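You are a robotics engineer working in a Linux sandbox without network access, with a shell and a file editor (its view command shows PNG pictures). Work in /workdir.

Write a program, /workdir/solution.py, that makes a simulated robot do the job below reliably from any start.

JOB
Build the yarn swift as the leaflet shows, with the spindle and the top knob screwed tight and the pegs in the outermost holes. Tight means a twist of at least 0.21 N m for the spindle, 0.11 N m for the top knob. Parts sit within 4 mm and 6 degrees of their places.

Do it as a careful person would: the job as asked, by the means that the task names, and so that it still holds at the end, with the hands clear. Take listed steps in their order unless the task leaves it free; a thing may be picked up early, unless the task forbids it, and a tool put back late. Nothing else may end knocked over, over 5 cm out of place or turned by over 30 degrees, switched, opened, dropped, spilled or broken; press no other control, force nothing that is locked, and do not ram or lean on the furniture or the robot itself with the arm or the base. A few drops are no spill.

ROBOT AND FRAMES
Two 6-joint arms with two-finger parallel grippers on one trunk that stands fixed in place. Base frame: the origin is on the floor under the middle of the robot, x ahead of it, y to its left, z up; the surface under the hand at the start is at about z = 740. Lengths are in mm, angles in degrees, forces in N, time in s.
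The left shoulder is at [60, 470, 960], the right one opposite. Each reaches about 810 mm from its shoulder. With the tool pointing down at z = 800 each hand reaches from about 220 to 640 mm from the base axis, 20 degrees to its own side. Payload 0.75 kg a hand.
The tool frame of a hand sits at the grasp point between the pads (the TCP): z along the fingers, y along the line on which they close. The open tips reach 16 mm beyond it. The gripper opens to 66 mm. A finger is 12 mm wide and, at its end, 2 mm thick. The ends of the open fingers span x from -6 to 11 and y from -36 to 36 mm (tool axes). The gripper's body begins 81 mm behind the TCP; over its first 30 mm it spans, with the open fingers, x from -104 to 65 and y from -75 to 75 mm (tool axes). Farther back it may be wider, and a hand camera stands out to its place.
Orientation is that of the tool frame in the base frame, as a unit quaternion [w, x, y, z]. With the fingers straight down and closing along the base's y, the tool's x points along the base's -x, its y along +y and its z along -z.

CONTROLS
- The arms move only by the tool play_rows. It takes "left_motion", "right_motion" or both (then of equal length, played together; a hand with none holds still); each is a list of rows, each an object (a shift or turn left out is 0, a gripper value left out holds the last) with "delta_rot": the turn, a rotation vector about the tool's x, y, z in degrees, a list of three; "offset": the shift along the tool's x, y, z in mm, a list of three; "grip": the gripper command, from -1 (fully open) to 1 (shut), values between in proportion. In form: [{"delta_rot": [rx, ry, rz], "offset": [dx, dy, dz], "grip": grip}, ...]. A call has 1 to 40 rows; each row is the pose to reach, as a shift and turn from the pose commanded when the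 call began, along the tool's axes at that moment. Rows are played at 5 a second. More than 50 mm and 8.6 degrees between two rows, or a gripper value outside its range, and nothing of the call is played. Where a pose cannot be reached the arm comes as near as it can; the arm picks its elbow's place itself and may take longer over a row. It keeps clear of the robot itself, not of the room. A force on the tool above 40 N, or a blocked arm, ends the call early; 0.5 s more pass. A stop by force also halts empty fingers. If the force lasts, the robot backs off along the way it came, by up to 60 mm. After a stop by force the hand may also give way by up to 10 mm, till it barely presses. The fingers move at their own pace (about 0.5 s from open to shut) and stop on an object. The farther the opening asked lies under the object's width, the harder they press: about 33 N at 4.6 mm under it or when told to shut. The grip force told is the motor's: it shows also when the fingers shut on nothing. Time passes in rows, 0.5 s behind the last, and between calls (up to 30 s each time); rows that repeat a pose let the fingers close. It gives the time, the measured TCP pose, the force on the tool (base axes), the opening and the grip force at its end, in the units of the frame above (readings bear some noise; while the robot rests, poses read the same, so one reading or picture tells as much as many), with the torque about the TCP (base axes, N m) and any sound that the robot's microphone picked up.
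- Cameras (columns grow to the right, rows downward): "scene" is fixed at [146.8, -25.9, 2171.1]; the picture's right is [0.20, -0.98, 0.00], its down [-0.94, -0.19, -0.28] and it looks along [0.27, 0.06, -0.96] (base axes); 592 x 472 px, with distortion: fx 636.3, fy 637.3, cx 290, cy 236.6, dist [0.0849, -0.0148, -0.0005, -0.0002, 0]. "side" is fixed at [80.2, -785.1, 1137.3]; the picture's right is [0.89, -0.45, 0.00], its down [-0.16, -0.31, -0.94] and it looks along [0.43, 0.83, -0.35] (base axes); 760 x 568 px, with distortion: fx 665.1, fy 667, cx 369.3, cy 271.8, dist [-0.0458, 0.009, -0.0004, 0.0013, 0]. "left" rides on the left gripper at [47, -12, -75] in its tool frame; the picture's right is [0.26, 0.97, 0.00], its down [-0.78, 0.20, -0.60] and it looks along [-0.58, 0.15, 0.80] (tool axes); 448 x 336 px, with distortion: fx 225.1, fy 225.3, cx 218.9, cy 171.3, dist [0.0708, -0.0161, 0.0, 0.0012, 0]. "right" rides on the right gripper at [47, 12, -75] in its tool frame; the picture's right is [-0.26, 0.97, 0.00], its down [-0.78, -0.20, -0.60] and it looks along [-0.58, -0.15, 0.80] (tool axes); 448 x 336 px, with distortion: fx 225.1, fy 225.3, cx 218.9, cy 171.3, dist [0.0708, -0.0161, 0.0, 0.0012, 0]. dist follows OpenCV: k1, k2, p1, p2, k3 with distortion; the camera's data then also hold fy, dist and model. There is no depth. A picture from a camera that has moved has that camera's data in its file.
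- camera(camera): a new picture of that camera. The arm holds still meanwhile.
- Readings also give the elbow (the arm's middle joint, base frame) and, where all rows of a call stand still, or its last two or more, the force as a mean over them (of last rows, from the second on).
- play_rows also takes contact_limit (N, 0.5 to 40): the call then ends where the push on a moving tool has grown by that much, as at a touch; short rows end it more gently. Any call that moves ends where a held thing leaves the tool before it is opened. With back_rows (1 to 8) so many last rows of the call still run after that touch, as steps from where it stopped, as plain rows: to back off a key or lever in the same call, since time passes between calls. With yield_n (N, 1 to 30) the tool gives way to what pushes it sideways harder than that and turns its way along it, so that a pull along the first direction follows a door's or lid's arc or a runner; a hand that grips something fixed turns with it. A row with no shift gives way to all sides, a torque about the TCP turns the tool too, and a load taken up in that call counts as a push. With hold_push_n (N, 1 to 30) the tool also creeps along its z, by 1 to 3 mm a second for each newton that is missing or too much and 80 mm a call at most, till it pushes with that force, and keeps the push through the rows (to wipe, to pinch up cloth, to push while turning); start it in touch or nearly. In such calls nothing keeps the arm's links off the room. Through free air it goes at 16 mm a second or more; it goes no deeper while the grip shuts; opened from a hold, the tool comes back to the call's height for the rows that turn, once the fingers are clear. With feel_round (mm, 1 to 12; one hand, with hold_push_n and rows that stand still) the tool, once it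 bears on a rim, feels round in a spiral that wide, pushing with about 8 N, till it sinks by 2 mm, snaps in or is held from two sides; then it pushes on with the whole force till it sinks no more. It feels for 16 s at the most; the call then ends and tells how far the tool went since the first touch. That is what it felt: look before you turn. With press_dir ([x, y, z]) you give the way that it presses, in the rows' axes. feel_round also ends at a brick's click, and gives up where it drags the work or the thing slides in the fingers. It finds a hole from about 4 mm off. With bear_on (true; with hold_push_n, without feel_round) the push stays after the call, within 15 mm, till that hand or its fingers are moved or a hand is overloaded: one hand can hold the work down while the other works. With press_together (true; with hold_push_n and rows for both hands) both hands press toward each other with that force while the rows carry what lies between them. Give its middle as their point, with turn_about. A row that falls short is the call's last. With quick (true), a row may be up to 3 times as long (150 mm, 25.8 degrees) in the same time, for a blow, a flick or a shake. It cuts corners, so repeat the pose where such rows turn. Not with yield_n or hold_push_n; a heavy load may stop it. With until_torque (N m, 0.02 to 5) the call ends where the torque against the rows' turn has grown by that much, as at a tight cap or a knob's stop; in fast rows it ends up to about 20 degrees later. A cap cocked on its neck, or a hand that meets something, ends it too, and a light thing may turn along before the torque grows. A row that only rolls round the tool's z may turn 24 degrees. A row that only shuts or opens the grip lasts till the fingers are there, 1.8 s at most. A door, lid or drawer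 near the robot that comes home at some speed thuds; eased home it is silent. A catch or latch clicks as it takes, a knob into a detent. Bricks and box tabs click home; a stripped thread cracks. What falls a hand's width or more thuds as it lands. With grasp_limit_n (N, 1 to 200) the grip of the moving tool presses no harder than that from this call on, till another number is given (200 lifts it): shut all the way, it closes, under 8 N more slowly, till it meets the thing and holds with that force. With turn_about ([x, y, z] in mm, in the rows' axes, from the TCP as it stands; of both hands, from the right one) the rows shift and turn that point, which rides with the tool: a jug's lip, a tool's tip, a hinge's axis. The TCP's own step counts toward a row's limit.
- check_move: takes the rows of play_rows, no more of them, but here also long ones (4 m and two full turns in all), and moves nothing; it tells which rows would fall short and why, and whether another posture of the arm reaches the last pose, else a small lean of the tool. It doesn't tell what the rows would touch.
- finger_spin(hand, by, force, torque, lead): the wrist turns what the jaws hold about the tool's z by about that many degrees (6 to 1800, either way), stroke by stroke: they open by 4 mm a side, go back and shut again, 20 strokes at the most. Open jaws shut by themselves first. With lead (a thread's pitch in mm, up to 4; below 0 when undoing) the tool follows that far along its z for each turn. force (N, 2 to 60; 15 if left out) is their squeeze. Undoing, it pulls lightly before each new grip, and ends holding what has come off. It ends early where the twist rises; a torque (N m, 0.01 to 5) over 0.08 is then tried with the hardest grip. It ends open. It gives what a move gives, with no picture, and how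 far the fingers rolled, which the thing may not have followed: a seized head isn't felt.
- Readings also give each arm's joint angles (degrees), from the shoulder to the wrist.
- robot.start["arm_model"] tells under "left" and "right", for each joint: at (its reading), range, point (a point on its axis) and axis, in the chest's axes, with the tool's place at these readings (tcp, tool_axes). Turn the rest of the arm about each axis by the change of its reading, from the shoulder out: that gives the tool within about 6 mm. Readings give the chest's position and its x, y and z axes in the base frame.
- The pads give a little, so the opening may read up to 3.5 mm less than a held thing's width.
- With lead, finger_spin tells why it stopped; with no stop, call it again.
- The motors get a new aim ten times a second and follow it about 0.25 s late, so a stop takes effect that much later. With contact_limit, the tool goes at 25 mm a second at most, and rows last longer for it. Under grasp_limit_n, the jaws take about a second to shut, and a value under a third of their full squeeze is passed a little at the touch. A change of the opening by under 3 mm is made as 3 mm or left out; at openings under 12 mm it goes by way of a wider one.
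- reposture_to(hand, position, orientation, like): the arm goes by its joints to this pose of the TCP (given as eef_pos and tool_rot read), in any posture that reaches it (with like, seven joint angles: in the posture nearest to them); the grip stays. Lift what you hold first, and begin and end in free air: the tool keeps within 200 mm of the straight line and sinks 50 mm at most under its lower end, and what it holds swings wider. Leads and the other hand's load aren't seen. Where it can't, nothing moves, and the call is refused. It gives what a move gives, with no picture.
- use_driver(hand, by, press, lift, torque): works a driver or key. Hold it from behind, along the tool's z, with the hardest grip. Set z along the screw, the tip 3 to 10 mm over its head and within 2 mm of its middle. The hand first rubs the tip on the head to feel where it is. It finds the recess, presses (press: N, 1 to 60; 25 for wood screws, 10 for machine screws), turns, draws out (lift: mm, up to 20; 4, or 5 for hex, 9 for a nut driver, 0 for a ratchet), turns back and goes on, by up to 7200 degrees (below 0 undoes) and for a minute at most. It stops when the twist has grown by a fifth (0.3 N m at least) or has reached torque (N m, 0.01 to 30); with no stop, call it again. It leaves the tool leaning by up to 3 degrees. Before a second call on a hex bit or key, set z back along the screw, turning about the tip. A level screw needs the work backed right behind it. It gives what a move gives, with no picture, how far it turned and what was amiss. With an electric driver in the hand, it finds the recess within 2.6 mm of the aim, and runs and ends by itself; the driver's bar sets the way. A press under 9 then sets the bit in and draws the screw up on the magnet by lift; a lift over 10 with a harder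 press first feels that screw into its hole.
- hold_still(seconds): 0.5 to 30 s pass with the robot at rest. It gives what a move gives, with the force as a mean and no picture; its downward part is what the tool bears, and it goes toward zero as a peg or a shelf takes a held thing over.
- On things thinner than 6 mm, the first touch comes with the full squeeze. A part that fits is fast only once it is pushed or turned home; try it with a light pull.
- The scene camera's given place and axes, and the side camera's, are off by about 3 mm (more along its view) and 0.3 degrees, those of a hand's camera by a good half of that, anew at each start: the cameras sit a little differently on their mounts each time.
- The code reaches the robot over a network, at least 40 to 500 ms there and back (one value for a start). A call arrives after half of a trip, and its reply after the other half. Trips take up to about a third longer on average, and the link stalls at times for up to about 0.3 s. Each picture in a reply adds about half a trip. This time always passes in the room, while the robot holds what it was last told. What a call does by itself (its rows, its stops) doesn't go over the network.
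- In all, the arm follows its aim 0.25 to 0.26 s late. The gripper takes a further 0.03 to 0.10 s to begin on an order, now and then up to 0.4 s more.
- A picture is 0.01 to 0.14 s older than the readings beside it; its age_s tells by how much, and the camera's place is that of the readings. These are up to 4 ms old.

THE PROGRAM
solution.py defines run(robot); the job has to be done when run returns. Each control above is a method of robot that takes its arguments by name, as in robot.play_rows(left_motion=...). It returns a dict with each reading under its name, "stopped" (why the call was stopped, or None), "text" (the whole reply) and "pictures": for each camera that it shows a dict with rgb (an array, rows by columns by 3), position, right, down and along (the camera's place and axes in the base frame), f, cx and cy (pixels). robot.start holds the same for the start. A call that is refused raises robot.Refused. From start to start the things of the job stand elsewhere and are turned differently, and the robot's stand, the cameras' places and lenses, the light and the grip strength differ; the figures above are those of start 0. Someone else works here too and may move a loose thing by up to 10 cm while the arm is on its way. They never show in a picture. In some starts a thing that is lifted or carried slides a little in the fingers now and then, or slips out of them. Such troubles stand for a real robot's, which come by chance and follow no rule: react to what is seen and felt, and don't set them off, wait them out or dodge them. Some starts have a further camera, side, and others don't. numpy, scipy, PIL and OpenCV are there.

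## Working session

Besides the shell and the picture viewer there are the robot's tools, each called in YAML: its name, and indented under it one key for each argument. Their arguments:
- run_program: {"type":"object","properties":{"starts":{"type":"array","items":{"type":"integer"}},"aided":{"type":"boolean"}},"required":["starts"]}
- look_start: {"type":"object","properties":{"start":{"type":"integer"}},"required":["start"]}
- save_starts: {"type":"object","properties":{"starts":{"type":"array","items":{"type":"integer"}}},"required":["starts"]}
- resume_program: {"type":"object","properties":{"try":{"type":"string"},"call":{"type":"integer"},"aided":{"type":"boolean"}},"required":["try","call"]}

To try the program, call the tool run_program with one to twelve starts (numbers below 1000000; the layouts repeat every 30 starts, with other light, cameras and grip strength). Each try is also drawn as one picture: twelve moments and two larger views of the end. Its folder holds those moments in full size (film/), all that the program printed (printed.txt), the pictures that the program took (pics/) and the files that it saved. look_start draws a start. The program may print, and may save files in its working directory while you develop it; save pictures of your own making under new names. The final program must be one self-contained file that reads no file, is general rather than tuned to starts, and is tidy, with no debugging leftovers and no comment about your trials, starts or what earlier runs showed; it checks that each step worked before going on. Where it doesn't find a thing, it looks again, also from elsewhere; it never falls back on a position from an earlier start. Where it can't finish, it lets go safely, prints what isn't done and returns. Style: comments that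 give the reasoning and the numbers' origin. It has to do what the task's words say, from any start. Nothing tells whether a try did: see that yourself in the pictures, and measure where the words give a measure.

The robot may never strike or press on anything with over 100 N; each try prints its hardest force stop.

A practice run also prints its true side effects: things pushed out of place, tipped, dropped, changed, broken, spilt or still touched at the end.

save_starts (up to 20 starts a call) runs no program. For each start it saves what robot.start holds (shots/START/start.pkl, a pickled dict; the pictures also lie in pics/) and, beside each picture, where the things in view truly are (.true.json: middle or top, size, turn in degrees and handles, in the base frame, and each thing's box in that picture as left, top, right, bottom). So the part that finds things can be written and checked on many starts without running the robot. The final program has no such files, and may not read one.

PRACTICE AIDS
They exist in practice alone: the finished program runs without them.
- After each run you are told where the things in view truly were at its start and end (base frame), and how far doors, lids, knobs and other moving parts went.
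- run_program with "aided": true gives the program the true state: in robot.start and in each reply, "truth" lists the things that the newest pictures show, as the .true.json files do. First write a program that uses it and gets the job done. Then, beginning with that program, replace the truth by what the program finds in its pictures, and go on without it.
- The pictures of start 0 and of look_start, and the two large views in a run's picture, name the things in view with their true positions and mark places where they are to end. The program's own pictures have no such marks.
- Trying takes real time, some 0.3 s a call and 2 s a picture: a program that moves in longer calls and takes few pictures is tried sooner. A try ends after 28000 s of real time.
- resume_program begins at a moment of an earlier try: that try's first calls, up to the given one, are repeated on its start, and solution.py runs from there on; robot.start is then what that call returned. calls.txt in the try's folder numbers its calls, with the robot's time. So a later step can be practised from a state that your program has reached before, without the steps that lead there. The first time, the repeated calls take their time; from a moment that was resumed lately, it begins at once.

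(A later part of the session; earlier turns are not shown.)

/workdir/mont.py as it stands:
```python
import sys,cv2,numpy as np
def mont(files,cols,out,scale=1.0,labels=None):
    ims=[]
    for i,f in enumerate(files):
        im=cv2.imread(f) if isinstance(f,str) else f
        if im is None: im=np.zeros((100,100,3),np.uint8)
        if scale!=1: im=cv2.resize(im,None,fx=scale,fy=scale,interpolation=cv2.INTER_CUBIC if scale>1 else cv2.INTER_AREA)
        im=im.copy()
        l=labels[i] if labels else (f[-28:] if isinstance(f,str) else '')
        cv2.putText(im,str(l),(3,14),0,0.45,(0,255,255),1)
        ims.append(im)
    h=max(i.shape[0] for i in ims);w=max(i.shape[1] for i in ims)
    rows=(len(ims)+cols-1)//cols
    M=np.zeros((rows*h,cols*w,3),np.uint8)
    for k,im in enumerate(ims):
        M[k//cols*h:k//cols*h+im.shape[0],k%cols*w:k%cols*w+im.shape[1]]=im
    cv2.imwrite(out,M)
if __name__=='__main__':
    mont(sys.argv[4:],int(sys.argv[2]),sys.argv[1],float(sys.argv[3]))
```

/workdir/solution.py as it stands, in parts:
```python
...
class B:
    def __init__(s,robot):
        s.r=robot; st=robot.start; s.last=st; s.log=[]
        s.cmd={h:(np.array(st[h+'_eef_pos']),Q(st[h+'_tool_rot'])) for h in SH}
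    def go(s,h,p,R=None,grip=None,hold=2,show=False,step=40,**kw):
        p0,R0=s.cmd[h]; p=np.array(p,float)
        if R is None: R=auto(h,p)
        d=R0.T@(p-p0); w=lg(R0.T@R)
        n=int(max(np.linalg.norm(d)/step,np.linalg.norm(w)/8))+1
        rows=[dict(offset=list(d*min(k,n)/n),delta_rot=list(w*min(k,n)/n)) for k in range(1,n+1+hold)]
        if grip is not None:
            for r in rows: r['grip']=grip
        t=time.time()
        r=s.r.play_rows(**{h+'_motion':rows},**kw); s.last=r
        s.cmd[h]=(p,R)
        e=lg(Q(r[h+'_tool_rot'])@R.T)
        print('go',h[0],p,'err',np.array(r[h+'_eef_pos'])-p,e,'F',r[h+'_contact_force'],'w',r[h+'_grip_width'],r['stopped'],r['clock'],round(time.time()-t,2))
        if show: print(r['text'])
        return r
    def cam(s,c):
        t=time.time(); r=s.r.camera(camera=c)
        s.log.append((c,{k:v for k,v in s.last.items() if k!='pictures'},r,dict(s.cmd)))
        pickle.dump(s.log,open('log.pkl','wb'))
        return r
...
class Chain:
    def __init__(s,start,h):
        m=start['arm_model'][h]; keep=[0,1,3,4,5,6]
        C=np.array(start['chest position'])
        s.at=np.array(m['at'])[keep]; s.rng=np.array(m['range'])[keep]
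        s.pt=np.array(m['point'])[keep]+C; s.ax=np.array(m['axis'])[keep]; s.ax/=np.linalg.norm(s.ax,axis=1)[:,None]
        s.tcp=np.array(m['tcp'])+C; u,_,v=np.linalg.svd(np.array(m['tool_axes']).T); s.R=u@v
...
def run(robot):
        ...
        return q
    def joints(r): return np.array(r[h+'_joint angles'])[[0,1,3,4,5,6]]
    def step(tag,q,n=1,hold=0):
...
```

View /workdir/v/a.png

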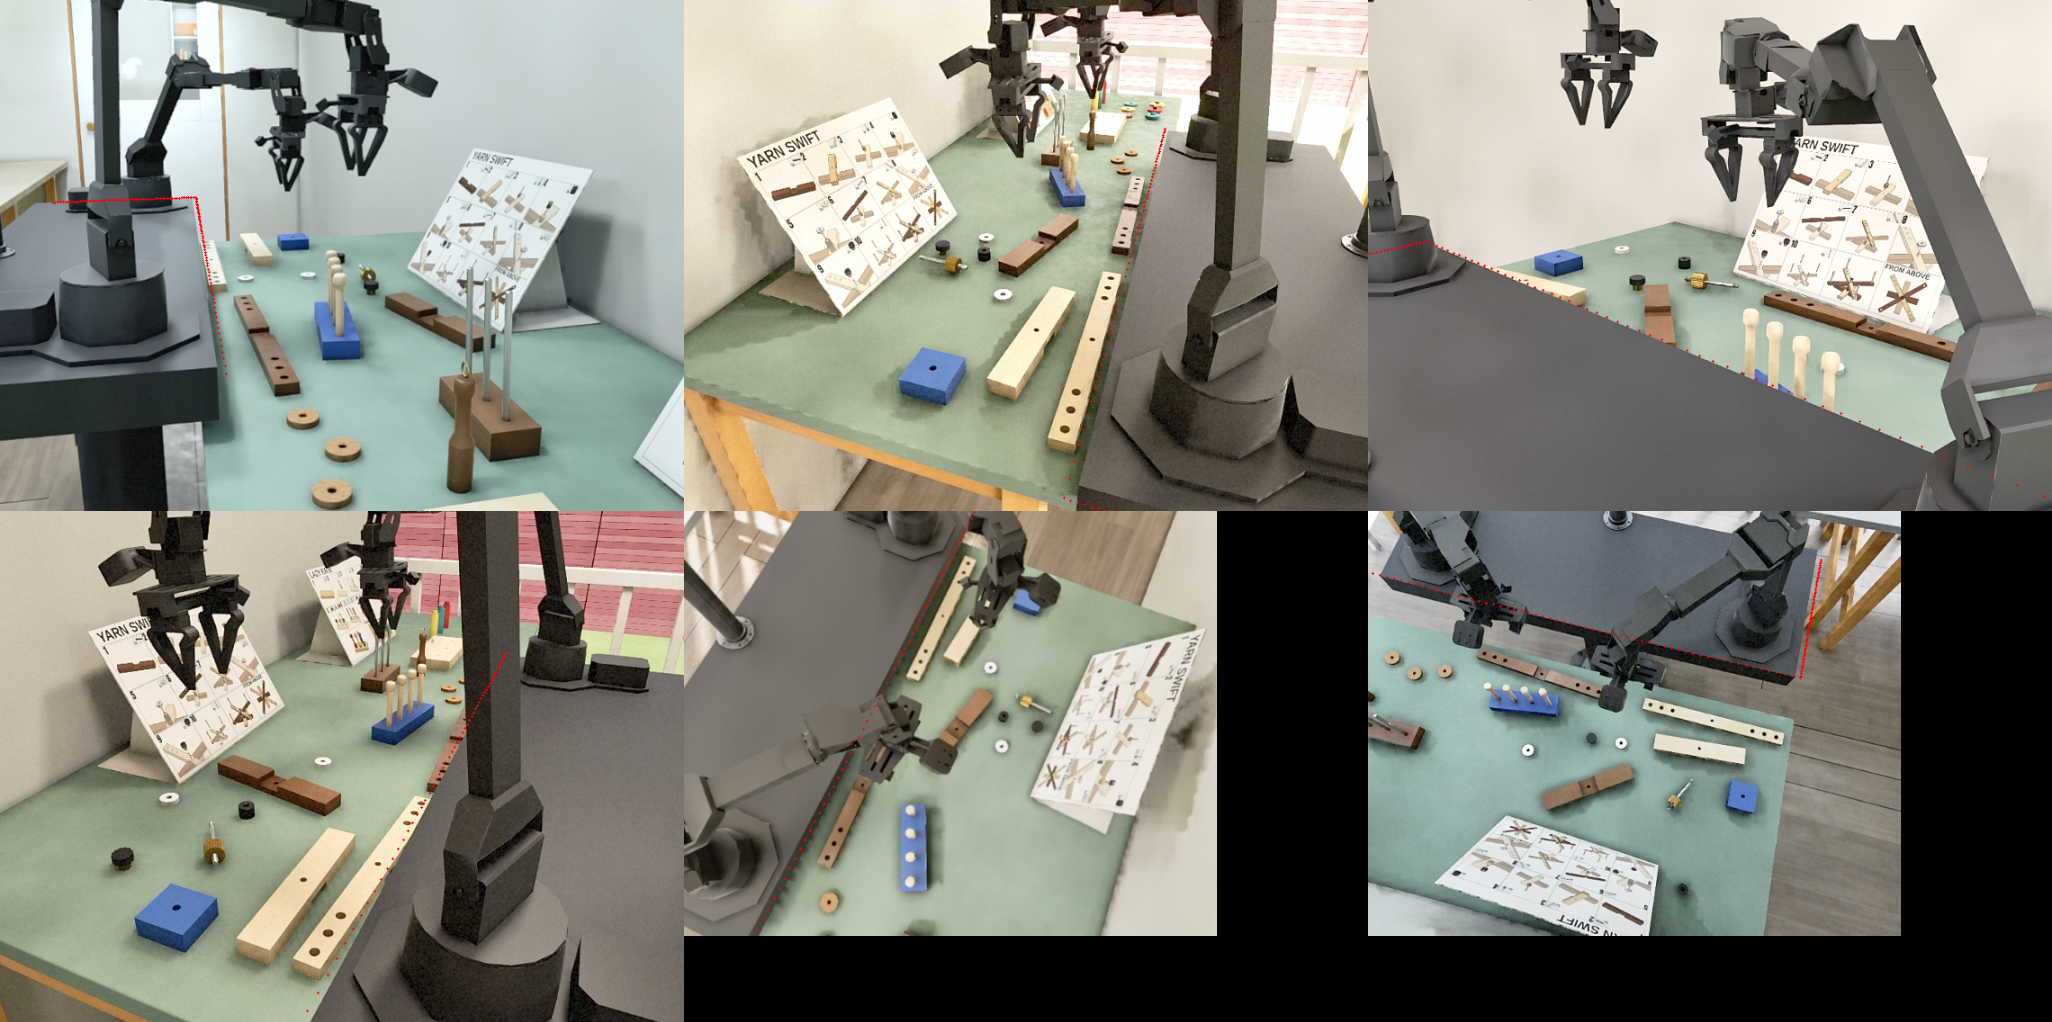

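```bash
mkdir -p /workdir/src; cd /workdir/src; cat > a_geometry.py <<'E'
import itertools
import math

import cv2
import numpy as np
from scipy.spatial import ConvexHull
from scipy.spatial.transform import Rotation

# Lengths are in mm, angles in degrees, poses are 4 x 4 matrices in the base frame.

# ---------------------------------------------------------------- geometry

UP = np.array([0.0, 0.0, 1.0])


def rot(vector):
    return cv2.Rodrigues(np.radians(np.asarray(vector, float)))[0]


def rotvec(matrix):
    return np.degrees(Rotation.from_matrix(matrix).as_rotvec())


def pose(place=(0, 0, 0), axes=np.eye(3)):
    result = np.eye(4)
    result[:3, :3], result[:3, 3] = axes, place
    return result


def spin(angle):
    return pose(axes=rot([0, 0, angle]))


def inverse(T):
    return pose(-T[:3, :3].T @ T[:3, 3], T[:3, :3].T)


def apply(T, points):
    return np.asarray(points, float) @ T[:3, :3].T + T[:3, 3]


def raised(T, height):
    return pose(UP * height) @ T


def nudge(T, step, about):
    """T shifted by step[:3] and turned by the rotation vector step[3:] about a point."""
    turn = rot(step[3:])
    return pose(about + step[:3] - turn @ about, turn) @ T


def unit(v):
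    return v / np.linalg.norm(v, axis=-1, keepdims=True)


def norm(v):
    return float(np.linalg.norm(v))


def heading(v):
    return math.degrees(math.atan2(v[1], v[0]))


def bearing(angle):
    return rot([0, 0, angle])[:, 0]


def wrap(angle, period=360):
    return (angle + period / 2) % period - period / 2


def tilt(T):
    return math.degrees(math.acos(np.clip(T[2, 2], -1, 1)))


TABLE, DARK, LIGHT, WHITE, BLACK, BLUE, BRASS, STEEL, HOLE, ROBOT, OTHER = range(11)


class Solid:
    """A convex body of one material. One that is not `traced` only hides and obstructs."""

    def __init__(self, corners, material, traced=True):
        corners = np.array(corners, float)
        self.corners = corners[ConvexHull(corners).vertices]
        self.material, self.traced = material, traced
        hull = ConvexHull(self.corners)
        planes, face = np.unique(np.round(hull.equations, 5) + 0.0, axis=0, return_inverse=True)
        face = face.ravel()
        self.normals, self.offsets = planes[:, :3], planes[:, 3]
        # Each edge: its two corners and the two faces that meet in it.
        self.edges = np.array([(tri[k - 1], tri[k - 2], face[i], face[near[k]])
                               for i, (tri, near) in enumerate(zip(hull.simplices, hull.neighbors))
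                               for k in range(3) if face[i] < face[near[k]]])
        self.mid = (self.corners.min(0) + self.corners.max(0)) / 2
        self.radius = np.linalg.norm(self.corners - self.mid, axis=1).max()


def box(xs, ys, zs, material, traced=True):
    return Solid(list(itertools.product(xs, ys, zs)), material, traced)


def lathe(profile, material, x=0, traced=True):
    """A turned body about z, from (diameter, height) pairs."""
    angles = np.arange(24) * np.pi / 12
    return Solid([(x + d / 2 * math.cos(a), d / 2 * math.sin(a), z) for d, z in profile for a in angles],
                 material, traced)


def cylinder(diameter, z0, z1, material, x=0, traced=True):
    return lathe([(diameter, z0), (diameter, z1)], material, x, traced)


def hole(diameter, z, x=0):
    return cylinder(diameter, z - 0.02, z + 0.02, HOLE, x)


def lap_bar(length, width, height, material, notch_up, peg_holes=()):
    """A bar with a half-lap notch, 1.6 mm wider than the bar, and a 9 mm hole in its middle."""
    ys, notch = (-width / 2, width / 2), width / 2 + 0.8
    zs = (0, height / 2) if notch_up else (height / 2, height)
    return ([box((-length / 2, -notch), ys, (0, height), material),
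             box((notch, length / 2), ys, (0, height), material),
             box((-notch, notch), ys, zs, material), hole(9, zs[1])]
            + [hole(12.5, height, side * x) for x in peg_holes for side in (-1, 1)])


# The kit, measured in close hand-camera pictures. A part's origin is the middle of its underside.
PEG_HOLES = (115, 148, 181)
SHAPES = {
    "base bar": lap_bar(250, 44, 24, DARK, True),
    "foot bar": lap_bar(250, 44, 24, LIGHT, False),
    "dark arm": lap_bar(400, 34, 18, DARK, True, PEG_HOLES),
    "light arm": lap_bar(400, 34, 18, LIGHT, False, PEG_HOLES),
    "spindle": [cylinder(8, 0, 20, STEEL), cylinder(29.5, 20, 42, BRASS), cylinder(8, 42, 106, STEEL)],
    "spacer": [cylinder(26, 0, 20, BLACK)],
    "washer": [cylinder(32, 0, 8, WHITE), hole(9, 8)],
    "knob": [cylinder(16, 0, 12, BRASS), cylinder(29.5, 12, 24, BLACK)],
    "peg": [cylinder(12, 0, 96, LIGHT), lathe([(12, 96), (19, 103.5), (19, 115), (14, 118)], LIGHT)],
    "peg block": [box((-95, 95), (-28, 28), (0, 30), BLUE)],
    "spindle block": [box((-35, 35), (-35, 35), (0, 28), BLUE), hole(10, 28)],
    # The sheet leans back from its lower edge, which runs along x; its stand lies behind it.
    "leaflet": [Solid([(x, y + d, z) for x in (-210, 210) for y, z in ((0, 0), (186, 265)) for d in (0, 2)], WHITE),
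                Solid([(x, y, z) for x in (-210, 210) for y, z in ((4, 0), (193, 0), (188, 260))], WHITE, False)],
}
BARS = ("base bar", "foot bar", "dark arm", "light arm")
BLOCK_PEGS = (-72, -24, 24, 72)      # where the pegs stand along their block, 8 mm above the table
TABLE_Z = 740.0


def finger_shape(side):
    """One finger, its pad in the plane y = 0, as triangulated in the hand camera's pictures."""
    blade = ([(x, side * y, 16) for x in (-1.4, 8.3) for y in (0, 2.2)]
             + [(x, side * y, -42) for x in (-20, 20.3) for y in (5.2, 26)])
    knuckle = [(22 + 9.2 * math.cos(a), side * y, -55 + 9.2 * math.sin(a))
               for a in np.radians(np.arange(0, 360, 45)) for y in (5.5, 23)]
    root = [(x, side * y, z) for x, z in ((-21, -42), (20, -42), (-28, -81), (20, -81)) for y in (5.5, 26)]
    return [Solid(blade, ROBOT), Solid(knuckle, ROBOT, False), Solid(root, ROBOT, False)]


FINGERS = {side: finger_shape(side) for side in (-1, 1)}
# The gripper's body within the spans that its data give: the finger rails, the mount on the -x side,
# the hand camera on the +x side and the wrist.
HAND_BODY = [box((-38, 38), (-75, 75), (-125, -81), ROBOT, False),
             box((-104, -30), (-30, 30), (-155, -81), ROBOT, False),
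             box((30, 65), (-26, 26), (-115, -70), ROBOT, False),
             box((-45, 45), (-45, 45), (-235, -120), ROBOT, False)]
ARM_LINK = box((-35, 35), (-35, 35), (-30, 335), ROBOT, False)
# The robot's deck overhangs the table's near edge; each shoulder stands on a turret.
DECK = [box((-350, 181), (-610, 610), (780, 835), ROBOT, False)] + [
    box((-15, 135), (y - 75, y + 75), (835, 990), ROBOT, False) for y in (-470, 470)]


class Bodies:
    """Posed solids, for clearance checks."""

    def __init__(self, items):
        items = [(s, T) for s, T in items if s.material != HOLE]
        self.corners = [apply(T, s.corners) for s, T in items]
        self.normals = [s.normals @ T[:3, :3].T for s, T in items]
        self.offsets = [s.offsets - n @ T[:3, 3] for (s, T), n in zip(items, self.normals)]
        self.low = np.array([c.min(0) for c in self.corners]).reshape(-1, 3)
        self.high = np.array([c.max(0) for c in self.corners]).reshape(-1, 3)

    def gap(self, other, limit):
        """A lower bound, by separating faces, of the distance between two sets; `limit` at the most."""
        apart = np.maximum(self.low[:, None] - other.high, other.low - self.high[:, None]).max(2)
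        for i, j in zip(*np.nonzero(apart < limit)):
            limit = min(limit, max(apart[i, j],
                                   (other.corners[j] @ self.normals[i].T + self.offsets[i]).min(0).max(),
                                   (self.corners[i] @ other.normals[j].T + other.offsets[j]).min(0).max()))
        return limit


E
cat > b_vision.py <<'E'
# ---------------------------------------------------------------- pictures

# Each material's colour over the table's colour in the same picture (which cancels light and colour cast),
# the range that shade and highlight scale it by, and its scatter as a share of its brightness.
PALETTE = {TABLE: ((1.0, 1.0, 1.0), 0.15, 1.5, 0.035),
           DARK: ((0.92, 0.48, 0.34), 0.3, 1.5, 0.06),
           LIGHT: ((1.9, 1.45, 1.3), 0.45, 1.35, 0.04),
           WHITE: ((2.05, 1.8, 2.15), 0.5, 1.3, 0.03),
           BLACK: ((0.3, 0.25, 0.28), 0.0, 1.8, 0.05),
           BLUE: ((0.42, 0.56, 1.3), 0.25, 1.5, 0.08),
           BRASS: ((1.25, 0.75, 0.28), 0.3, 1.9, 0.07)}
TABLE_GREEN = np.array([118.0, 142.0, 118.0])


def table_colour(rgb):
    """The colour of the well-lit part of the green table."""
    red, green, blue = colours = cv2.blur(rgb, (5, 5))[::3, ::3].reshape(-1, 3).T.astype(float)
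    colours = colours.T[(green > 1.06 * red) & (green > 1.02 * blue) & (green > 60) & (blue > 0.65 * green)]
    if len(colours) < 100:
        return TABLE_GREEN
    return np.median(colours[colours[:, 1] >= np.percentile(colours[:, 1], 40)], 0)


def classify(rgb):
    """For each material, the chance that a pixel shows it."""
    table, colour = table_colour(rgb), cv2.GaussianBlur(rgb.astype(np.float32), (0, 0), 0.6)
    chance = np.zeros((OTHER + 1,) + rgb.shape[:2], np.float32)
    for material, (ratio, dimmest, brightest, scatter) in PALETTE.items():
        typical = (table * ratio).astype(np.float32)
        shade = np.clip(colour @ typical / (typical @ typical), dimmest, brightest)
        miss = colour - np.minimum(shade[..., None] * typical, 255)
        spread = 2.5 + scatter * shade * norm(typical)
        chance[material] = (1 + (miss * miss).sum(-1) / spread ** 2 / 4) ** -3 / (20 * scatter) ** 2
    chance[OTHER] = 0.002
    chance /= chance.sum(0)
    chance[ROBOT] = chance[BLACK]
    # Steel mirrors its surroundings: it is whatever has no colour of its own.
    chance[STEEL] = chance[WHITE] + chance[BLACK] + chance[OTHER]
    return chance


def sample(image, pixels):
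    pixels = pixels.astype(np.float32)
    return cv2.remap(image, pixels[..., 0], pixels[..., 1], cv2.INTER_LINEAR, borderMode=cv2.BORDER_REPLICATE)


def camera_pose(picture):
    u, _, v = np.linalg.svd(np.array([picture["right"], picture["down"], picture["along"]], float).T)
    return pose(picture["position"], u @ v)


class View:
    """A picture, its lens, and the frame of the camera that took it."""

    def __init__(self, picture, camera):
        self.camera, self.rgb = camera, np.ascontiguousarray(picture["rgb"])
        self.focal = np.array([picture["f"], picture.get("fy", picture["f"])])
        self.centre = np.array([picture["cx"], picture["cy"]])
        self.dist = np.array(picture.get("dist", np.zeros(5)), float)
        self.size = np.array(self.rgb.shape[1::-1])
        self.colour = self.rgb.astype(np.float32)
        self.grey, self.chance = self.colour.mean(2), classify(self.rgb)

    def pixel(self, points):
        """Pixels of points given in the camera's frame."""
        x, y = np.moveaxis(points[..., :2] / np.maximum(points[..., 2:], 1e-3), -1, 0)
        k1, k2, p1, p2, k3 = self.dist
        r2 = np.minimum(x * x + y * y, 2.2)        # the lens polynomial holds only inside the picture
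        gain = 1 + r2 * (k1 + r2 * (k2 + r2 * k3))
        return np.stack([x * gain + 2 * p1 * x * y + p2 * (r2 + 2 * x * x),
                         y * gain + 2 * p2 * x * y + p1 * (r2 + 2 * y * y)], -1) * self.focal + self.centre

    def project(self, points):
        return self.pixel(apply(inverse(self.camera.pose), points))

    def shows(self, pixels):
        return ((pixels > 3) & (pixels < self.size - 4)).all(-1)

    def mask(self, items):
        """The pixels that posed solids cover."""
        image, to_camera = np.zeros(self.rgb.shape[:2], np.uint8), inverse(self.camera.pose)
        share = np.linspace(0, 1, 12)[:, None, None]
        for solid, T in items:
            corners = apply(to_camera @ T, solid.corners)
            points = (corners[solid.edges[:, 0]] * share + corners[solid.edges[:, 1]] * (1 - share)).reshape(-1, 3)
            points = points[points[:, 2] > 5]
            if len(points) > 2:
                cv2.fillConvexPoly(image, cv2.convexHull(np.round(self.pixel(points)).astype(np.int32)), 1)
        return image


def first_hits(items, rays):
    """For rays from the camera, the index of the first solid that each meets, or -1."""
    depth, hit, directions = np.full(len(rays), np.inf), np.full(len(rays), -1), unit(rays)
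    for i, (solid, T) in enumerate(items):
        mid = apply(T, solid.mid)
        near = mid @ mid - solid.radius ** 2
        k = np.nonzero(directions @ mid > math.sqrt(near))[0] if near > 0 else np.arange(len(rays))
        if len(k):
            normals = solid.normals @ T[:3, :3].T
            slope = rays[k] @ normals.T
            reach = (normals @ T[:3, 3] - solid.offsets) / np.where(np.abs(slope) < 1e-12, 1e-12, slope)
            enter = np.where(slope <= -1e-12, reach, 0).max(1)
            met = (enter < np.where(slope > -1e-12, reach, np.inf).min(1)) & (enter < depth[k])
            depth[k[met]], hit[k[met]] = enter[met], i
    return hit


class Outline:
    """Points 4 px apart on the visible edges at which a thing meets another material."""

    def __init__(self, view, things, screens):
        camera = view.camera.pose
        to_camera = inverse(camera)
        items = [(s, to_camera @ T) for thing in things for s, T in thing.items()]
        owners = np.array([i for i, thing in enumerate(things) for _ in thing.solids])
        pieces = []
        for i, (solid, T) in enumerate(items):
            if solid.traced:
                facing = solid.normals @ inverse(T)[:3, 3] + solid.offsets > 0
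                rim = solid.edges[facing[solid.edges[:, 2]] != facing[solid.edges[:, 3]]]
                corners = apply(T, solid.corners)
                pieces.append((corners[rim[:, 0]], corners[rim[:, 1]], np.full(len(rim), i),
                               np.tile(apply(T, solid.corners.mean(0)), (len(rim), 1))))
        items += [(s, to_camera @ T) for s, T in screens]
        a, b, source, mid = map(np.concatenate, zip(*pieces))
        ahead = np.maximum(a[:, 2], b[:, 2]) > 16
        a, b, source, mid = a[ahead], b[ahead], source[ahead], mid[ahead]
        for end, other in ((a, b), (b, a)):            # cut the edges off 15 mm before the lens
            k = end[:, 2] < 15
            end[k] += (other[k] - end[k]) * ((15 - end[k, 2]) / (other[k, 2] - end[k, 2]))[:, None]
        length = np.linalg.norm(a[:, :2] / a[:, 2:] - b[:, :2] / b[:, 2:], axis=1) * view.focal[0] / 4
        count = np.where(length > 0.08, np.ceil(length), 0).astype(int)
        edge = np.repeat(np.arange(len(count)), count)
        along = (np.arange(len(edge)) - np.repeat(np.cumsum(count) - count, count) + 0.5) / count[edge]
        along = along * a[edge, 2] / (along * a[edge, 2] + (1 - along) * b[edge, 2])
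        points = a[edge] + (b[edge] - a[edge]) * along[:, None]
        k = view.shows(view.pixel(points))
        points, edge = points[k], edge[k]
        # Rays just inside and outside the edge tell whether it can be seen, and against what.
        outward = unit(np.cross(a[edge], b[edge]))
        outward *= -np.sign((outward * mid[edge]).sum(1))[:, None] * points[:, 2:] / view.focal[0]
        rays = np.vstack([points + px * outward for px in (-0.7, 1.0, 2.5)])
        hits = first_hits(items, rays / rays[:, 2:]).reshape(3, -1)
        materials = np.array([s.material for s, _ in items] + [TABLE])
        inner, outer = materials[source[edge]], materials[hits[1]]
        k = ((hits[0] == source[edge]) & (inner != outer) & (outer == materials[hits[2]]) & (outer != ROBOT)
             & ~((inner == ROBOT) & (outer == BLACK)))
        points, edge, outward, self.inner = points[k], edge[k], outward[k], inner[k]
        self.pixels = view.pixel(points)
        normals = unit(view.pixel(points + 0.01 * unit(b[edge] - a[edge])) - self.pixels) @ [[0, -1], [1, 0]]
        self.normals = normals * np.sign((normals * (view.pixel(points + outward) - self.pixels)).sum(1))[:, None]
        gain = np.stack([((view.pixel(points + 0.01 * axis) - self.pixels) * self.normals).sum(1) * 100
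                         for axis in np.eye(3)], 1) @ camera[:3, :3].T
        # How far each point moves across its edge, in px, for a twist about the base frame's origin.
        self.lever = np.c_[gain, np.radians(np.cross(apply(camera, points), gain))]
        self.owner, self.share = owners[source[edge]], length[edge] / count[edge]

    def inside(self, view, pixels):
        """For a row of pixels at each point, the chance that they lie on the edge's inner side."""
        chance = np.zeros(pixels.shape[:2], np.float32)
        for material in set(self.inner):
            k = self.inner == material
            if material == HOLE:
                grey = sample(view.grey, pixels[k])
                chance[k] = np.clip((0.85 - grey / (np.percentile(grey, 80, axis=1)[:, None] + 1)) / 0.35, 0, 1)
            else:
                chance[k] = sample(view.chance[material], pixels[k])
        return chance

    def best_shift(self, view, chosen, reach):
        """The shift in the picture that lays the chosen points best on their edges, and its score."""
        steps = np.arange(-reach, reach + 1, 2.0)
        shifts = np.stack(np.meshgrid(steps, steps), -1).reshape(-1, 2)
        inner, outer = (self.inside(view, (self.pixels + px * self.normals)[:, None] + shifts) for px in (-2.5, 2.5))
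        score = (self.share * chosen * (self.inner != HOLE)) @ (inner * (1 - outer))
        score /= 1 + 0.3 * (shifts ** 2).sum(1) / reach ** 2
        return shifts[score.argmax()], score.max()

    def measure(self, view, reach):
        """How far outward, within `reach` px, the picture has each edge, and how clear it is (0 to 1)."""
        steps = np.arange(-reach - 3, reach + 3.01, 0.5)
        pixels = self.pixels[:, None] + self.normals[:, None] * steps[None, :, None]
        along = 0.8 * (self.normals @ [[0, -1], [1, 0]])[:, None]
        colour = (sample(view.colour, pixels + along) + sample(view.colour, pixels - along)) / 2
        chance, n, rows = self.inside(view, pixels), len(steps) - 12, np.arange(len(pixels))
        inner, outer = (sum(chance[:, first + i:first + i + n] for i in range(5)) / 5 for first in (0, 8))
        match, steps = inner * (1 - outer), steps[6:6 + n]
        slope = np.linalg.norm(colour[:, 7:7 + n] - colour[:, 5:5 + n], axis=2)
        best = (match * np.sqrt(slope) / (1 + (steps / reach) ** 2)).argmax(1)
        # The middle of the colour's change, 2 px to either side, places the edge to a fraction of a pixel.
        profile = np.stack([colour[rows, best + i] for i in range(2, 11)], 1)
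        change = profile[:, -1] - profile[:, 0]
        rise = np.maximum((np.diff(profile, axis=1) * change[:, None]).sum(2), 0) ** 2
        offset = steps[best] + rise @ (np.arange(8) * 0.5 - 1.75) / (rise.sum(1) + 1e-9)
        contrast = np.linalg.norm(change, axis=1)
        return offset, np.clip((match[rows, best] - 0.15) / 0.4, 0, 1) * np.clip((contrast - 6) / 20, 0, 1)


class Plan:
    """A picture redrawn as a plan of a part of the table, to search it for shapes."""
    CELL = 2.5

    def __init__(self, view, low, high, screens):
        self.view, self.low = view, np.array(low, float)
        xs, ys = (np.arange(a, b, self.CELL) for a, b in zip(low, high))
        self.cells = np.stack(np.meshgrid(xs, ys, indexing="ij"), -1)
        self.open = 1 - cv2.dilate(view.mask(screens), np.ones((3, 3))).astype(np.float32)

    def layer(self, image, height):
        """The image as it falls on a level plane, and which of its cells are in view."""
        pixels = self.view.project(np.dstack([self.cells, np.full(self.cells.shape[:2], TABLE_Z + height)]))
        seen = (sample(self.open, pixels) * self.view.shows(pixels)).astype(np.float32)
        return sample(image, pixels) * seen, seen

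    def search(self, solids, rest, period, count):
        """The best poses, with scores up to 1, for solids that lie on the table in the attitude `rest`."""
        solids = [s for s in solids if s.traced and s.material != HOLE]
        corners = [apply(rest, s.corners) for s in solids]
        extent = max(np.linalg.norm(c[:, :2], axis=1).max() for c in corners)
        half = int((extent + 16) / self.CELL) + 1
        height = 0.75 * max(c[:, 2].max() for c in corners)
        materials = {s.material for s in solids}
        layers = {m: self.layer(self.view.chance[m], height)[0] for m in materials}
        table, seen = self.layer(self.view.chance[TABLE], height)
        best, best_yaw = np.zeros(seen.shape), np.zeros(seen.shape)

        def mean(layer, kernel):
            # Hidden cells count as a weak vote against, so that a half hidden part still scores.
            visible = cv2.filter2D(seen, -1, kernel, borderType=cv2.BORDER_CONSTANT)
            return cv2.filter2D(layer, -1, kernel, borderType=cv2.BORDER_CONSTANT) / (0.8 * visible + 0.2 * kernel.sum())

        # The step in yaw moves the shape's ends by 8 mm.
        for yaw in np.linspace(0, period, int(math.radians(period) * extent / 8) + 1, endpoint=False):
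            masks = {m: np.zeros((2 * half + 1,) * 2, np.float32) for m in materials}
            for solid, points in zip(solids, corners):
                cells = apply(spin(yaw), points)[:, 1::-1] / self.CELL + half
                for material, mask in masks.items():
                    if material == solid.material or solid is solids[-1] and solid.material != STEEL:
                        cv2.fillConvexPoly(mask, cv2.convexHull(np.round(cells * 16).astype(np.int32)),
                                           float(material == solid.material), 8, 4)
            masks = {m: mask for m, mask in masks.items() if mask.sum() > 8}
            near, far = (cv2.dilate(sum(masks.values()), cv2.getStructuringElement(cv2.MORPH_ELLIPSE, (n, n))) > 0
                         for n in (5, 11))
            ring = (far & ~near).astype(np.float32)
            score = np.mean([mean(layers[m], mask) - mean(layers[m], ring) for m, mask in masks.items()], 0)
            score *= np.clip(mean(table, ring) / 0.4, 0, 1)
            best_yaw[score > best] = yaw
            best = np.maximum(best, score)
        found = []
        for _ in range(count):
            i, j = np.unravel_index(best.argmax(), best.shape)
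            found.append((best[i, j], pose([*self.cells[i, j], TABLE_Z]) @ spin(best_yaw[i, j]) @ rest))
            best[np.linalg.norm(self.cells - self.cells[i, j], axis=2) < max(22, extent / 2)] = 0
        return found


E
cat > c_world.py <<'E'
# ---------------------------------------------------------------- what is known

class Belief:
    """One Kalman filter over every uncertain pose: parts, cameras and the arms' own errors."""

    def __init__(self):
        self.cov, self.frames = np.zeros((0, 0)), []

    def enter(self, frame, sigma):
        n = len(self.cov)
        self.cov = np.pad(self.cov, (0, len(sigma)))
        frame.belief, frame.slot = self, slice(n, n + len(sigma))
        self.frames.append(frame)
        frame.forget(sigma)

    def fit(self, view, things, screens, reaches, sought=(), search=0):
        """Lay the things' outlines on the picture's edges and update all frames by what that takes.

        The `sought` things are first looked for up to `search` px away. Each thing learns how much of
        its outline should show (`expected`) and how much of that was found within 1.3 px (`seen`).
        """
        n = len(self.cov)
        prior = np.linalg.inv(self.cov + 1e-8 * np.eye(n))
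        total, trusted = np.zeros(n), np.ones(len(things))
        for thing in things:
            thing.seen = thing.expected = 0.0
        for stage, reach in enumerate(([None] if search else []) + list(reaches)):
            outline = Outline(view, things, screens)
            if not len(outline.owner):
                return
            if reach is None:
                weight = np.array([thing in sought for thing in things])[outline.owner]
                offset = outline.normals @ outline.best_shift(view, weight, search)[0]
            else:
                offset, weight = outline.measure(view, reach)
            rows, camera = np.zeros((len(offset), n)), view.camera.twists()
            for i in set(outline.owner):
                k = outline.owner == i
                rows[k] = outline.lever[k] @ (things[i].twists() - camera)
            # Neighbouring points err alike, so each counts as if good to 1 px; strays are weighted down.
            weight, step = weight * outline.share, np.zeros(n)
            for scale in (1.0, 0.5, 0.3, 0.2):
                miss = offset - rows @ step
                w = weight * trusted[outline.owner] / (1 + (miss / max(0.6, scale * (reach or 100))) ** 2) ** 2
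                information = prior + rows.T @ (rows * w[:, None])
                step = np.linalg.solve(information, rows.T @ (w * offset) - prior @ total)
            total += step
            for frame in self.frames:
                frame.correct(step[frame.slot])
            close = weight * (np.abs(offset - rows @ step) < 1.3)
            for i, thing in enumerate(things):
                thing.seen, thing.expected = close[outline.owner == i].sum(), outline.share[outline.owner == i].sum()
                if reach and reach <= 5 and thing.support < 0.25:
                    trusted[i] = 0         # it is not where it was thought to be and must not pull the rest
        cov = np.linalg.inv(information)
        self.cov = (cov + cov.T) / 2

    def save(self):
        return self.cov.copy(), [(frame, frame.state.copy()) for frame in self.frames]

    def restore(self, saved):
        self.cov = saved[0].copy()
        for frame, state in saved[1]:
            frame.state = state.copy()


class Frame:
    """A pose relative to a parent frame; its errors are shifts and turns along the parent's axes."""
    mid = np.zeros(3)

    def __init__(self, belief, parent, state, sigma):
        self.parent, self.state = parent, state
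        belief.enter(self, sigma)

    @property
    def pose(self):
        return self.parent.pose @ self.state if self.parent else self.state

    @property
    def place(self):
        return self.pose[:3, 3]

    @property
    def centre(self):
        return apply(self.pose, self.mid)

    def forget(self, sigma):
        self.belief.cov[self.slot] = self.belief.cov[:, self.slot] = 0
        self.doubt(sigma)

    def doubt(self, sigma):
        self.belief.cov[self.slot, self.slot] += np.diag(np.square(sigma))

    def attach(self, parent, world_pose, sigma):
        self.parent, self.state = parent, inverse(parent.pose) @ world_pose if parent else world_pose
        self.forget(sigma)

    def correct(self, step):
        self.state = nudge(self.state, step, apply(self.state, self.mid))

    def twists(self):
        """The twist about the base frame's origin that each error in the filter gives this frame."""
        result = self.parent.twists() if self.parent else np.zeros((6, len(self.belief.cov)))
        axes = self.parent.pose[:3, :3].T if self.parent else np.eye(3)
        result[:, self.slot] = np.hstack([shifts(axes), turns(axes, self.centre)])
        return result


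def shifts(axes):
    return np.vstack([np.transpose(axes), np.zeros((3, len(axes)))])


def turns(axes, points):
    return np.vstack([np.radians(np.cross(points, axes)).T, np.transpose(axes)])


class Thing(Frame):
    def __init__(self, belief, kind, solids=None):
        super().__init__(belief, None, np.eye(4), np.zeros(6))
        self.kind, self.solids = kind, solids or SHAPES[kind]
        corners = np.vstack([s.corners for s in self.solids])
        self.mid = (corners.min(0) + corners.max(0)) / 2
        self.known, self.seen, self.expected = False, 0.0, 0.0

    @property
    def support(self):
        return self.seen / (self.expected + 1e-9)

    def items(self, at=None):
        T = self.pose if at is None else at
        return [(solid, T) for solid in self.solids]

    def lay(self, world_pose, doubt):
        """It lies on the table, its place good to `doubt` mm."""
        reach = max(s.radius + norm(s.mid - self.mid) for s in self.solids)
        self.attach(None, world_pose, [doubt, doubt, 0.05, 0.02, 0.02, min(math.degrees(doubt / reach), 10)])
        self.known = True


E
cat > d_arm.py <<'E'
# ---------------------------------------------------------------- arms

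class Trouble(Exception):
    """A step did not come out as planned."""


JOINTS = [0, 1, 3, 4, 5, 6]           # of the seven readings; the third is a dummy
# Narrower than the joints' ranges: room for the lag, and away from the stretched elbow and straight wrist.
JOINT_LOW = np.array([-150, -80, 33, -130, 14, -168])
JOINT_HIGH = np.array([150, 67, 160, 130, 120, 168])
FULL_OPENING = 66.0


def read_pose(reply, side):
    w, x, y, z = reply[side + "_tool_rot"]
    return pose(reply[side + "_eef_pos"], Rotation.from_quat([x, y, z, w]).as_matrix())


class Arm(Frame):
    """An arm as its readings and commands have it, and, as a frame, where its tool truly is.

    The two differ by errors that the filter learns from the hand camera: six joint zeros (the tool is
    said to be 2 to 6 degrees off), the shoulder's place and tilt, two link lengths and three joints' sag.
    """
    ERRORS = [1.5, 0.7, 0.7, 3.5, 2.0, 3.5] + [3.0] * 3 + [0.15] * 2 + [1.0] * 2 + [0.1, 0.2, 0.4]

    def __init__(self, belief, start, side):
        super().__init__(belief, None, np.zeros(len(self.ERRORS)), self.ERRORS)
        model = start["arm_model"][side]
        points = np.array(model["point"]) + start["chest position"]
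        self.side, self.shoulder, self.sense = side, points[1], round(model["axis"][0][2])
        upper = points[3] - points[1]
        self.lengths = norm(upper), norm(points[5] - points[3]), norm(np.subtract(model["tcp"], model["point"][5]))
        self.crank = math.degrees(math.atan2(upper @ np.cross(model["axis"][1], UP), upper[2])) - model["at"][1]
        self.read(start)
        self.command = read_pose(start, side)
        # A joint comes to rest short of its command by an offset (sag) and, against its way, by a dead
        # band (friction). These first values, from small steps to and fro, are refined after each move.
        self.lag = np.array([[0, -0.3, 0.1, -0.1, -0.2, 0], [0.3, 0.65, 0.45, 0.15, 0.15, 0.33]]).T
        self.lag_cov = np.tile(np.diag([0.3 ** 2, 0.12 ** 2]), (6, 1, 1))
        # The tool trembles a little about the modelled pose; each picture has its own share of that.
        self.tool = Frame(belief, self, np.eye(4), np.zeros(6))
        self.mount = inverse(self.command) @ camera_pose(start["pictures"][side])
        self.camera = Frame(belief, self.tool, self.mount, [1.7] * 3 + [0.25] * 3)
        self.fingers = {s: Thing(belief, "finger", FINGERS[s]) for s in FINGERS}
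        self.held, self.parked = None, False

    def read(self, reply):
        rough = np.array(reply[self.side + "_joint angles"])[JOINTS]
        fine = self.solve(read_pose(reply, self.side))      # the pose is read more finely than the joints
        self.joints = fine if fine is not None and np.abs(fine - rough).max() < 1 else rough
        self.opening = reply[self.side + "_grip_width"]

    def chain(self, q):
        """The tool's pose, and a point and the axis of each joint."""
        turn = rot(UP * self.sense * q[0])
        upper, fore = turn @ rot([0, q[1] + self.crank, 0]), turn @ rot([0, q[1] + q[2], 0])
        roll = fore @ rot(UP * self.sense * q[3])
        axes = roll @ rot([0, q[4], 0]) @ rot(UP * self.sense * q[5])
        elbow = self.shoulder + upper[:, 2] * self.lengths[0]
        wrist = elbow + fore[:, 2] * self.lengths[1]
        return (pose(wrist + axes[:, 2] * self.lengths[2], axes),
                np.array([self.shoulder, self.shoulder, elbow, wrist, wrist, wrist]),
                np.array([UP * self.sense, turn[:, 1], turn[:, 1], fore[:, 2] * self.sense, roll[:, 1],
                          axes[:, 2] * self.sense]))

    def solve(self, T):
        """The joint angles of `chain` for a pose, elbow up, or None where it is out of reach."""
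        upper, fore, hand = self.lengths
        wrist = T[:3, 3] - hand * T[:3, 2] - self.shoulder
        span = norm(wrist)
        if not 50 < span < upper + fore:
            return None
        slope = math.degrees(math.acos(wrist[2] / span))
        first, second = (math.degrees(math.acos((a * a + span * span - b * b) / (2 * a * span)))
                         for a, b in ((upper, fore), (fore, upper)))
        M = (rot(UP * heading(wrist)) @ rot([0, slope + second, 0])).T @ T[:3, :3]
        return np.array([self.sense * heading(wrist), slope - first - self.crank, first + second + self.crank,
                         self.sense * heading(M[:, 2]), tilt(M), self.sense * heading([-M[2, 0], M[2, 1]])])

    def truth(self, q):
        """The tool's true pose at joint readings q, and the twist that each of the arm's errors gives it."""
        T, points, axes = self.chain(q + self.state[:6])
        hinges = turns(axes, points)
        # Sag goes with the moment (N m) of about 10 N at the hand, which is most of the load.
        moments = (np.cross(T[:3, 3] - 100 * T[:3, 2] - points, -UP / 100) * axes).sum(1)
        basis = np.hstack([hinges, shifts(np.eye(3)), turns(np.eye(3)[:2], self.shoulder),
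                           shifts(unit(np.diff(points[1:4], axis=0))), (hinges * moments)[:, [1, 2, 4]]])
        return nudge(T, basis[:, 6:] @ self.state[6:], np.zeros(3)), basis

    @property
    def pose(self):
        return self.truth(self.joints)[0]

    def twists(self):
        result = np.zeros((6, len(self.belief.cov)))
        result[:, self.slot] = self.truth(self.joints)[1]
        return result

    def correct(self, step):
        self.state = self.state + step

    def reach(self, T, spare=0.0):
        """The joint readings that truly put the tool at T, or None if that is not `spare` degrees within range."""
        aim = T
        for _ in range(2):
            q = self.solve(aim)
            if q is None:
                return None
            aim = aim @ inverse(self.truth(q - self.state[:6])[0]) @ T
        q = self.solve(aim)
        if q is None:
            return None
        q = q - self.state[:6]
        return q if ((q > JOINT_LOW + spare) & (q < JOINT_HIGH - spare)).all() else None

    def hand_items(self, T, opening):
        return ([(solid, T @ pose([0, side * opening / 2, 0])) for side in FINGERS for solid in FINGERS[side]]
                + [(solid, T) for solid in HAND_BODY])

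    def link_items(self, q):
        _, points, axes = self.chain(q)
        return [(ARM_LINK, pose(a, np.c_[np.cross(axes[1], unit(b - a)), axes[1], unit(b - a)]))
                for a, b in zip(points[1:3], points[2:4])]

    def items(self):
        return self.hand_items(self.pose, self.opening) + self.link_items(self.joints)

    def commands(self, path):
        """Commanded poses for a path of joint readings, with the lag added, and each joint's last way."""
        way, last, poses = np.zeros(6), self.joints, []
        for q in path:
            way, last = np.where(np.abs(q - last) > 0.03, np.sign(q - last), way), q
            poses.append(self.chain(q + self.lag[:, 0] + self.lag[:, 1] * way)[0])
        return poses, way

    def learn_lag(self, way, travel):
        """Refine each joint's lag from a free move; its offset drifts as the posture changes."""
        commanded = self.solve(self.command)
        if commanded is None or np.abs(commanded - self.joints).max() > 6:
            return self.resync()
        self.lag_cov[:, 0, 0] += 0.05 ** 2 + (0.001 * travel) ** 2
        for i in np.nonzero(way)[0]:
            row = np.array([1, way[i]])
            gain = self.lag_cov[i] @ row / (row @ self.lag_cov[i] @ row + 0.15 ** 2)
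            self.lag[i] += gain * (commanded[i] - self.joints[i] - row @ self.lag[i])
            self.lag_cov[i] -= np.outer(gain, row @ self.lag_cov[i])
        self.lag[:, 1] = np.clip(self.lag[:, 1], 0.05, 1.5)

    def resync(self):
        """After a call that set the command by itself, take that to be where the tool is."""
        self.command = self.chain(self.joints + self.lag[:, 0])[0]
        self.lag_cov[:, 0, 0] += 0.5 ** 2


E
cd ..; cat > build.py <<'E'
import glob,sys
def text(dev=()):
    return ''.join(open(f).read() for f in sorted(glob.glob('/workdir/src/[a-z]_*.py'))).rstrip()+'\n'+''.join('\n\n'+open('/workdir/'+d).read() for d in dev)
if __name__=='__main__':
    open('/workdir/solution.py','w').write(text(sys.argv[1:])); open('/workdir/lib.py','w').write(text())
E
python3 build.py; cat > devtools.py <<'E'
from lib import *
import pickle,json,glob
from mont import mont
np.set_printoptions(precision=2,suppress=True,linewidth=200)
def start(i): return pickle.load(open(f'/workdir/shots/{i}/start.pkl','rb'))
NAME={'swift base bar':'base bar','swift foot bar':'foot bar','thick washer':'washer','top knob':'knob','yarn peg':'peg'}
def truth(i):
    T={}
    for f in glob.glob(f'/workdir/shots/{i}/pics/*.true.json'):
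        for t in json.load(open(f))['things']: T[(t['name'],tuple(t['centre']))]=t
    W=[]
    for t in T.values():
        k=NAME.get(t['name'],t['name'])
        if k=='swift arm': k='dark arm' if t['centre'][1]<50 else 'light arm'
        if k not in SHAPES: continue
        R=rot([0,0,t['yaw']])
        if k=='spindle' and t['tilt']>45: R=R@rot([0,t['tilt'],0])
        c=np.array(t['centre'])-R[:,2]*t['size'][2]/2
        if k=='leaflet': c=c-R[:,1]*96
        W.append((k,pose(c,R)))
    return W
def drawfit(view,things,screens,scale=1.5,gamma=.7):
    im=((view.rgb[...,::-1]/255.)**gamma*255).astype(np.uint8); im=cv2.resize(im,None,fx=scale,fy=scale,interpolation=cv2.INTER_CUBIC)
    if things:
        o=Outline(view,things,screens)
        if len(o.owner):
            e,w=o.measure(view,3)
            for p,r,w in zip(o.pixels,e,w):
                cv2.circle(im,tuple(np.round(((p+.5)*scale-.5)*16).astype(int)),12,(0,255,0) if abs(r)<1.3 and w>.3 else (0,0,255) if w>.3 else (255,0,255),-1,cv2.LINE_AA,4)
    return im
E
cat > t5.py <<'E'
from devtools import *
ims=[]
for st,c in ((2,'side'),(17,'side'),(25,'side'),(12,'scene')):
    s=start(st); b=Belief(); A=[Arm(b,s,h) for h in('left','right')]
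    print([ (a.lengths,a.crank,np.abs(a.chain(a.joints)[0]-a.command).max()) for a in A][0])
    v=View(s['pictures'][c],Frame(b,None,camera_pose(s['pictures'][c]),np.ones(6))); im=drawfit(v,None,None,2,.5)
    for so,T in A[0].items()+A[1].items()+[(d,np.eye(4)) for d in DECK]:
        m=cv2.resize(v.mask([(so,T)]),None,fx=2,fy=2); im[(m>0)&(cv2.erode(m,np.ones((3,3)))==0)]=(0,0,255)
    ims.append(im[:560,200:1100])
mont(ims,2,'v/a.png')
E
python3 t5.py
```

```text
((305.9040862754207, 299.95351306494143, 199.76591300820067), 11.225189125201098, np.float64(2.2737367544323206e-13))
((305.8455983008421, 300.050429094844, 199.73727744214398), 11.2202274085625, np.float64(1.1368683772161603e-13))
((305.8765764160441, 300.08498796174393, 199.7471151230976), 11.22223543642715, np.float64(5.684341886080802e-14))
((305.883948581811, 300.0210159305511, 199.7520713284345), 11.228707575093445, np.float64(2.2737367544323206e-13))
```

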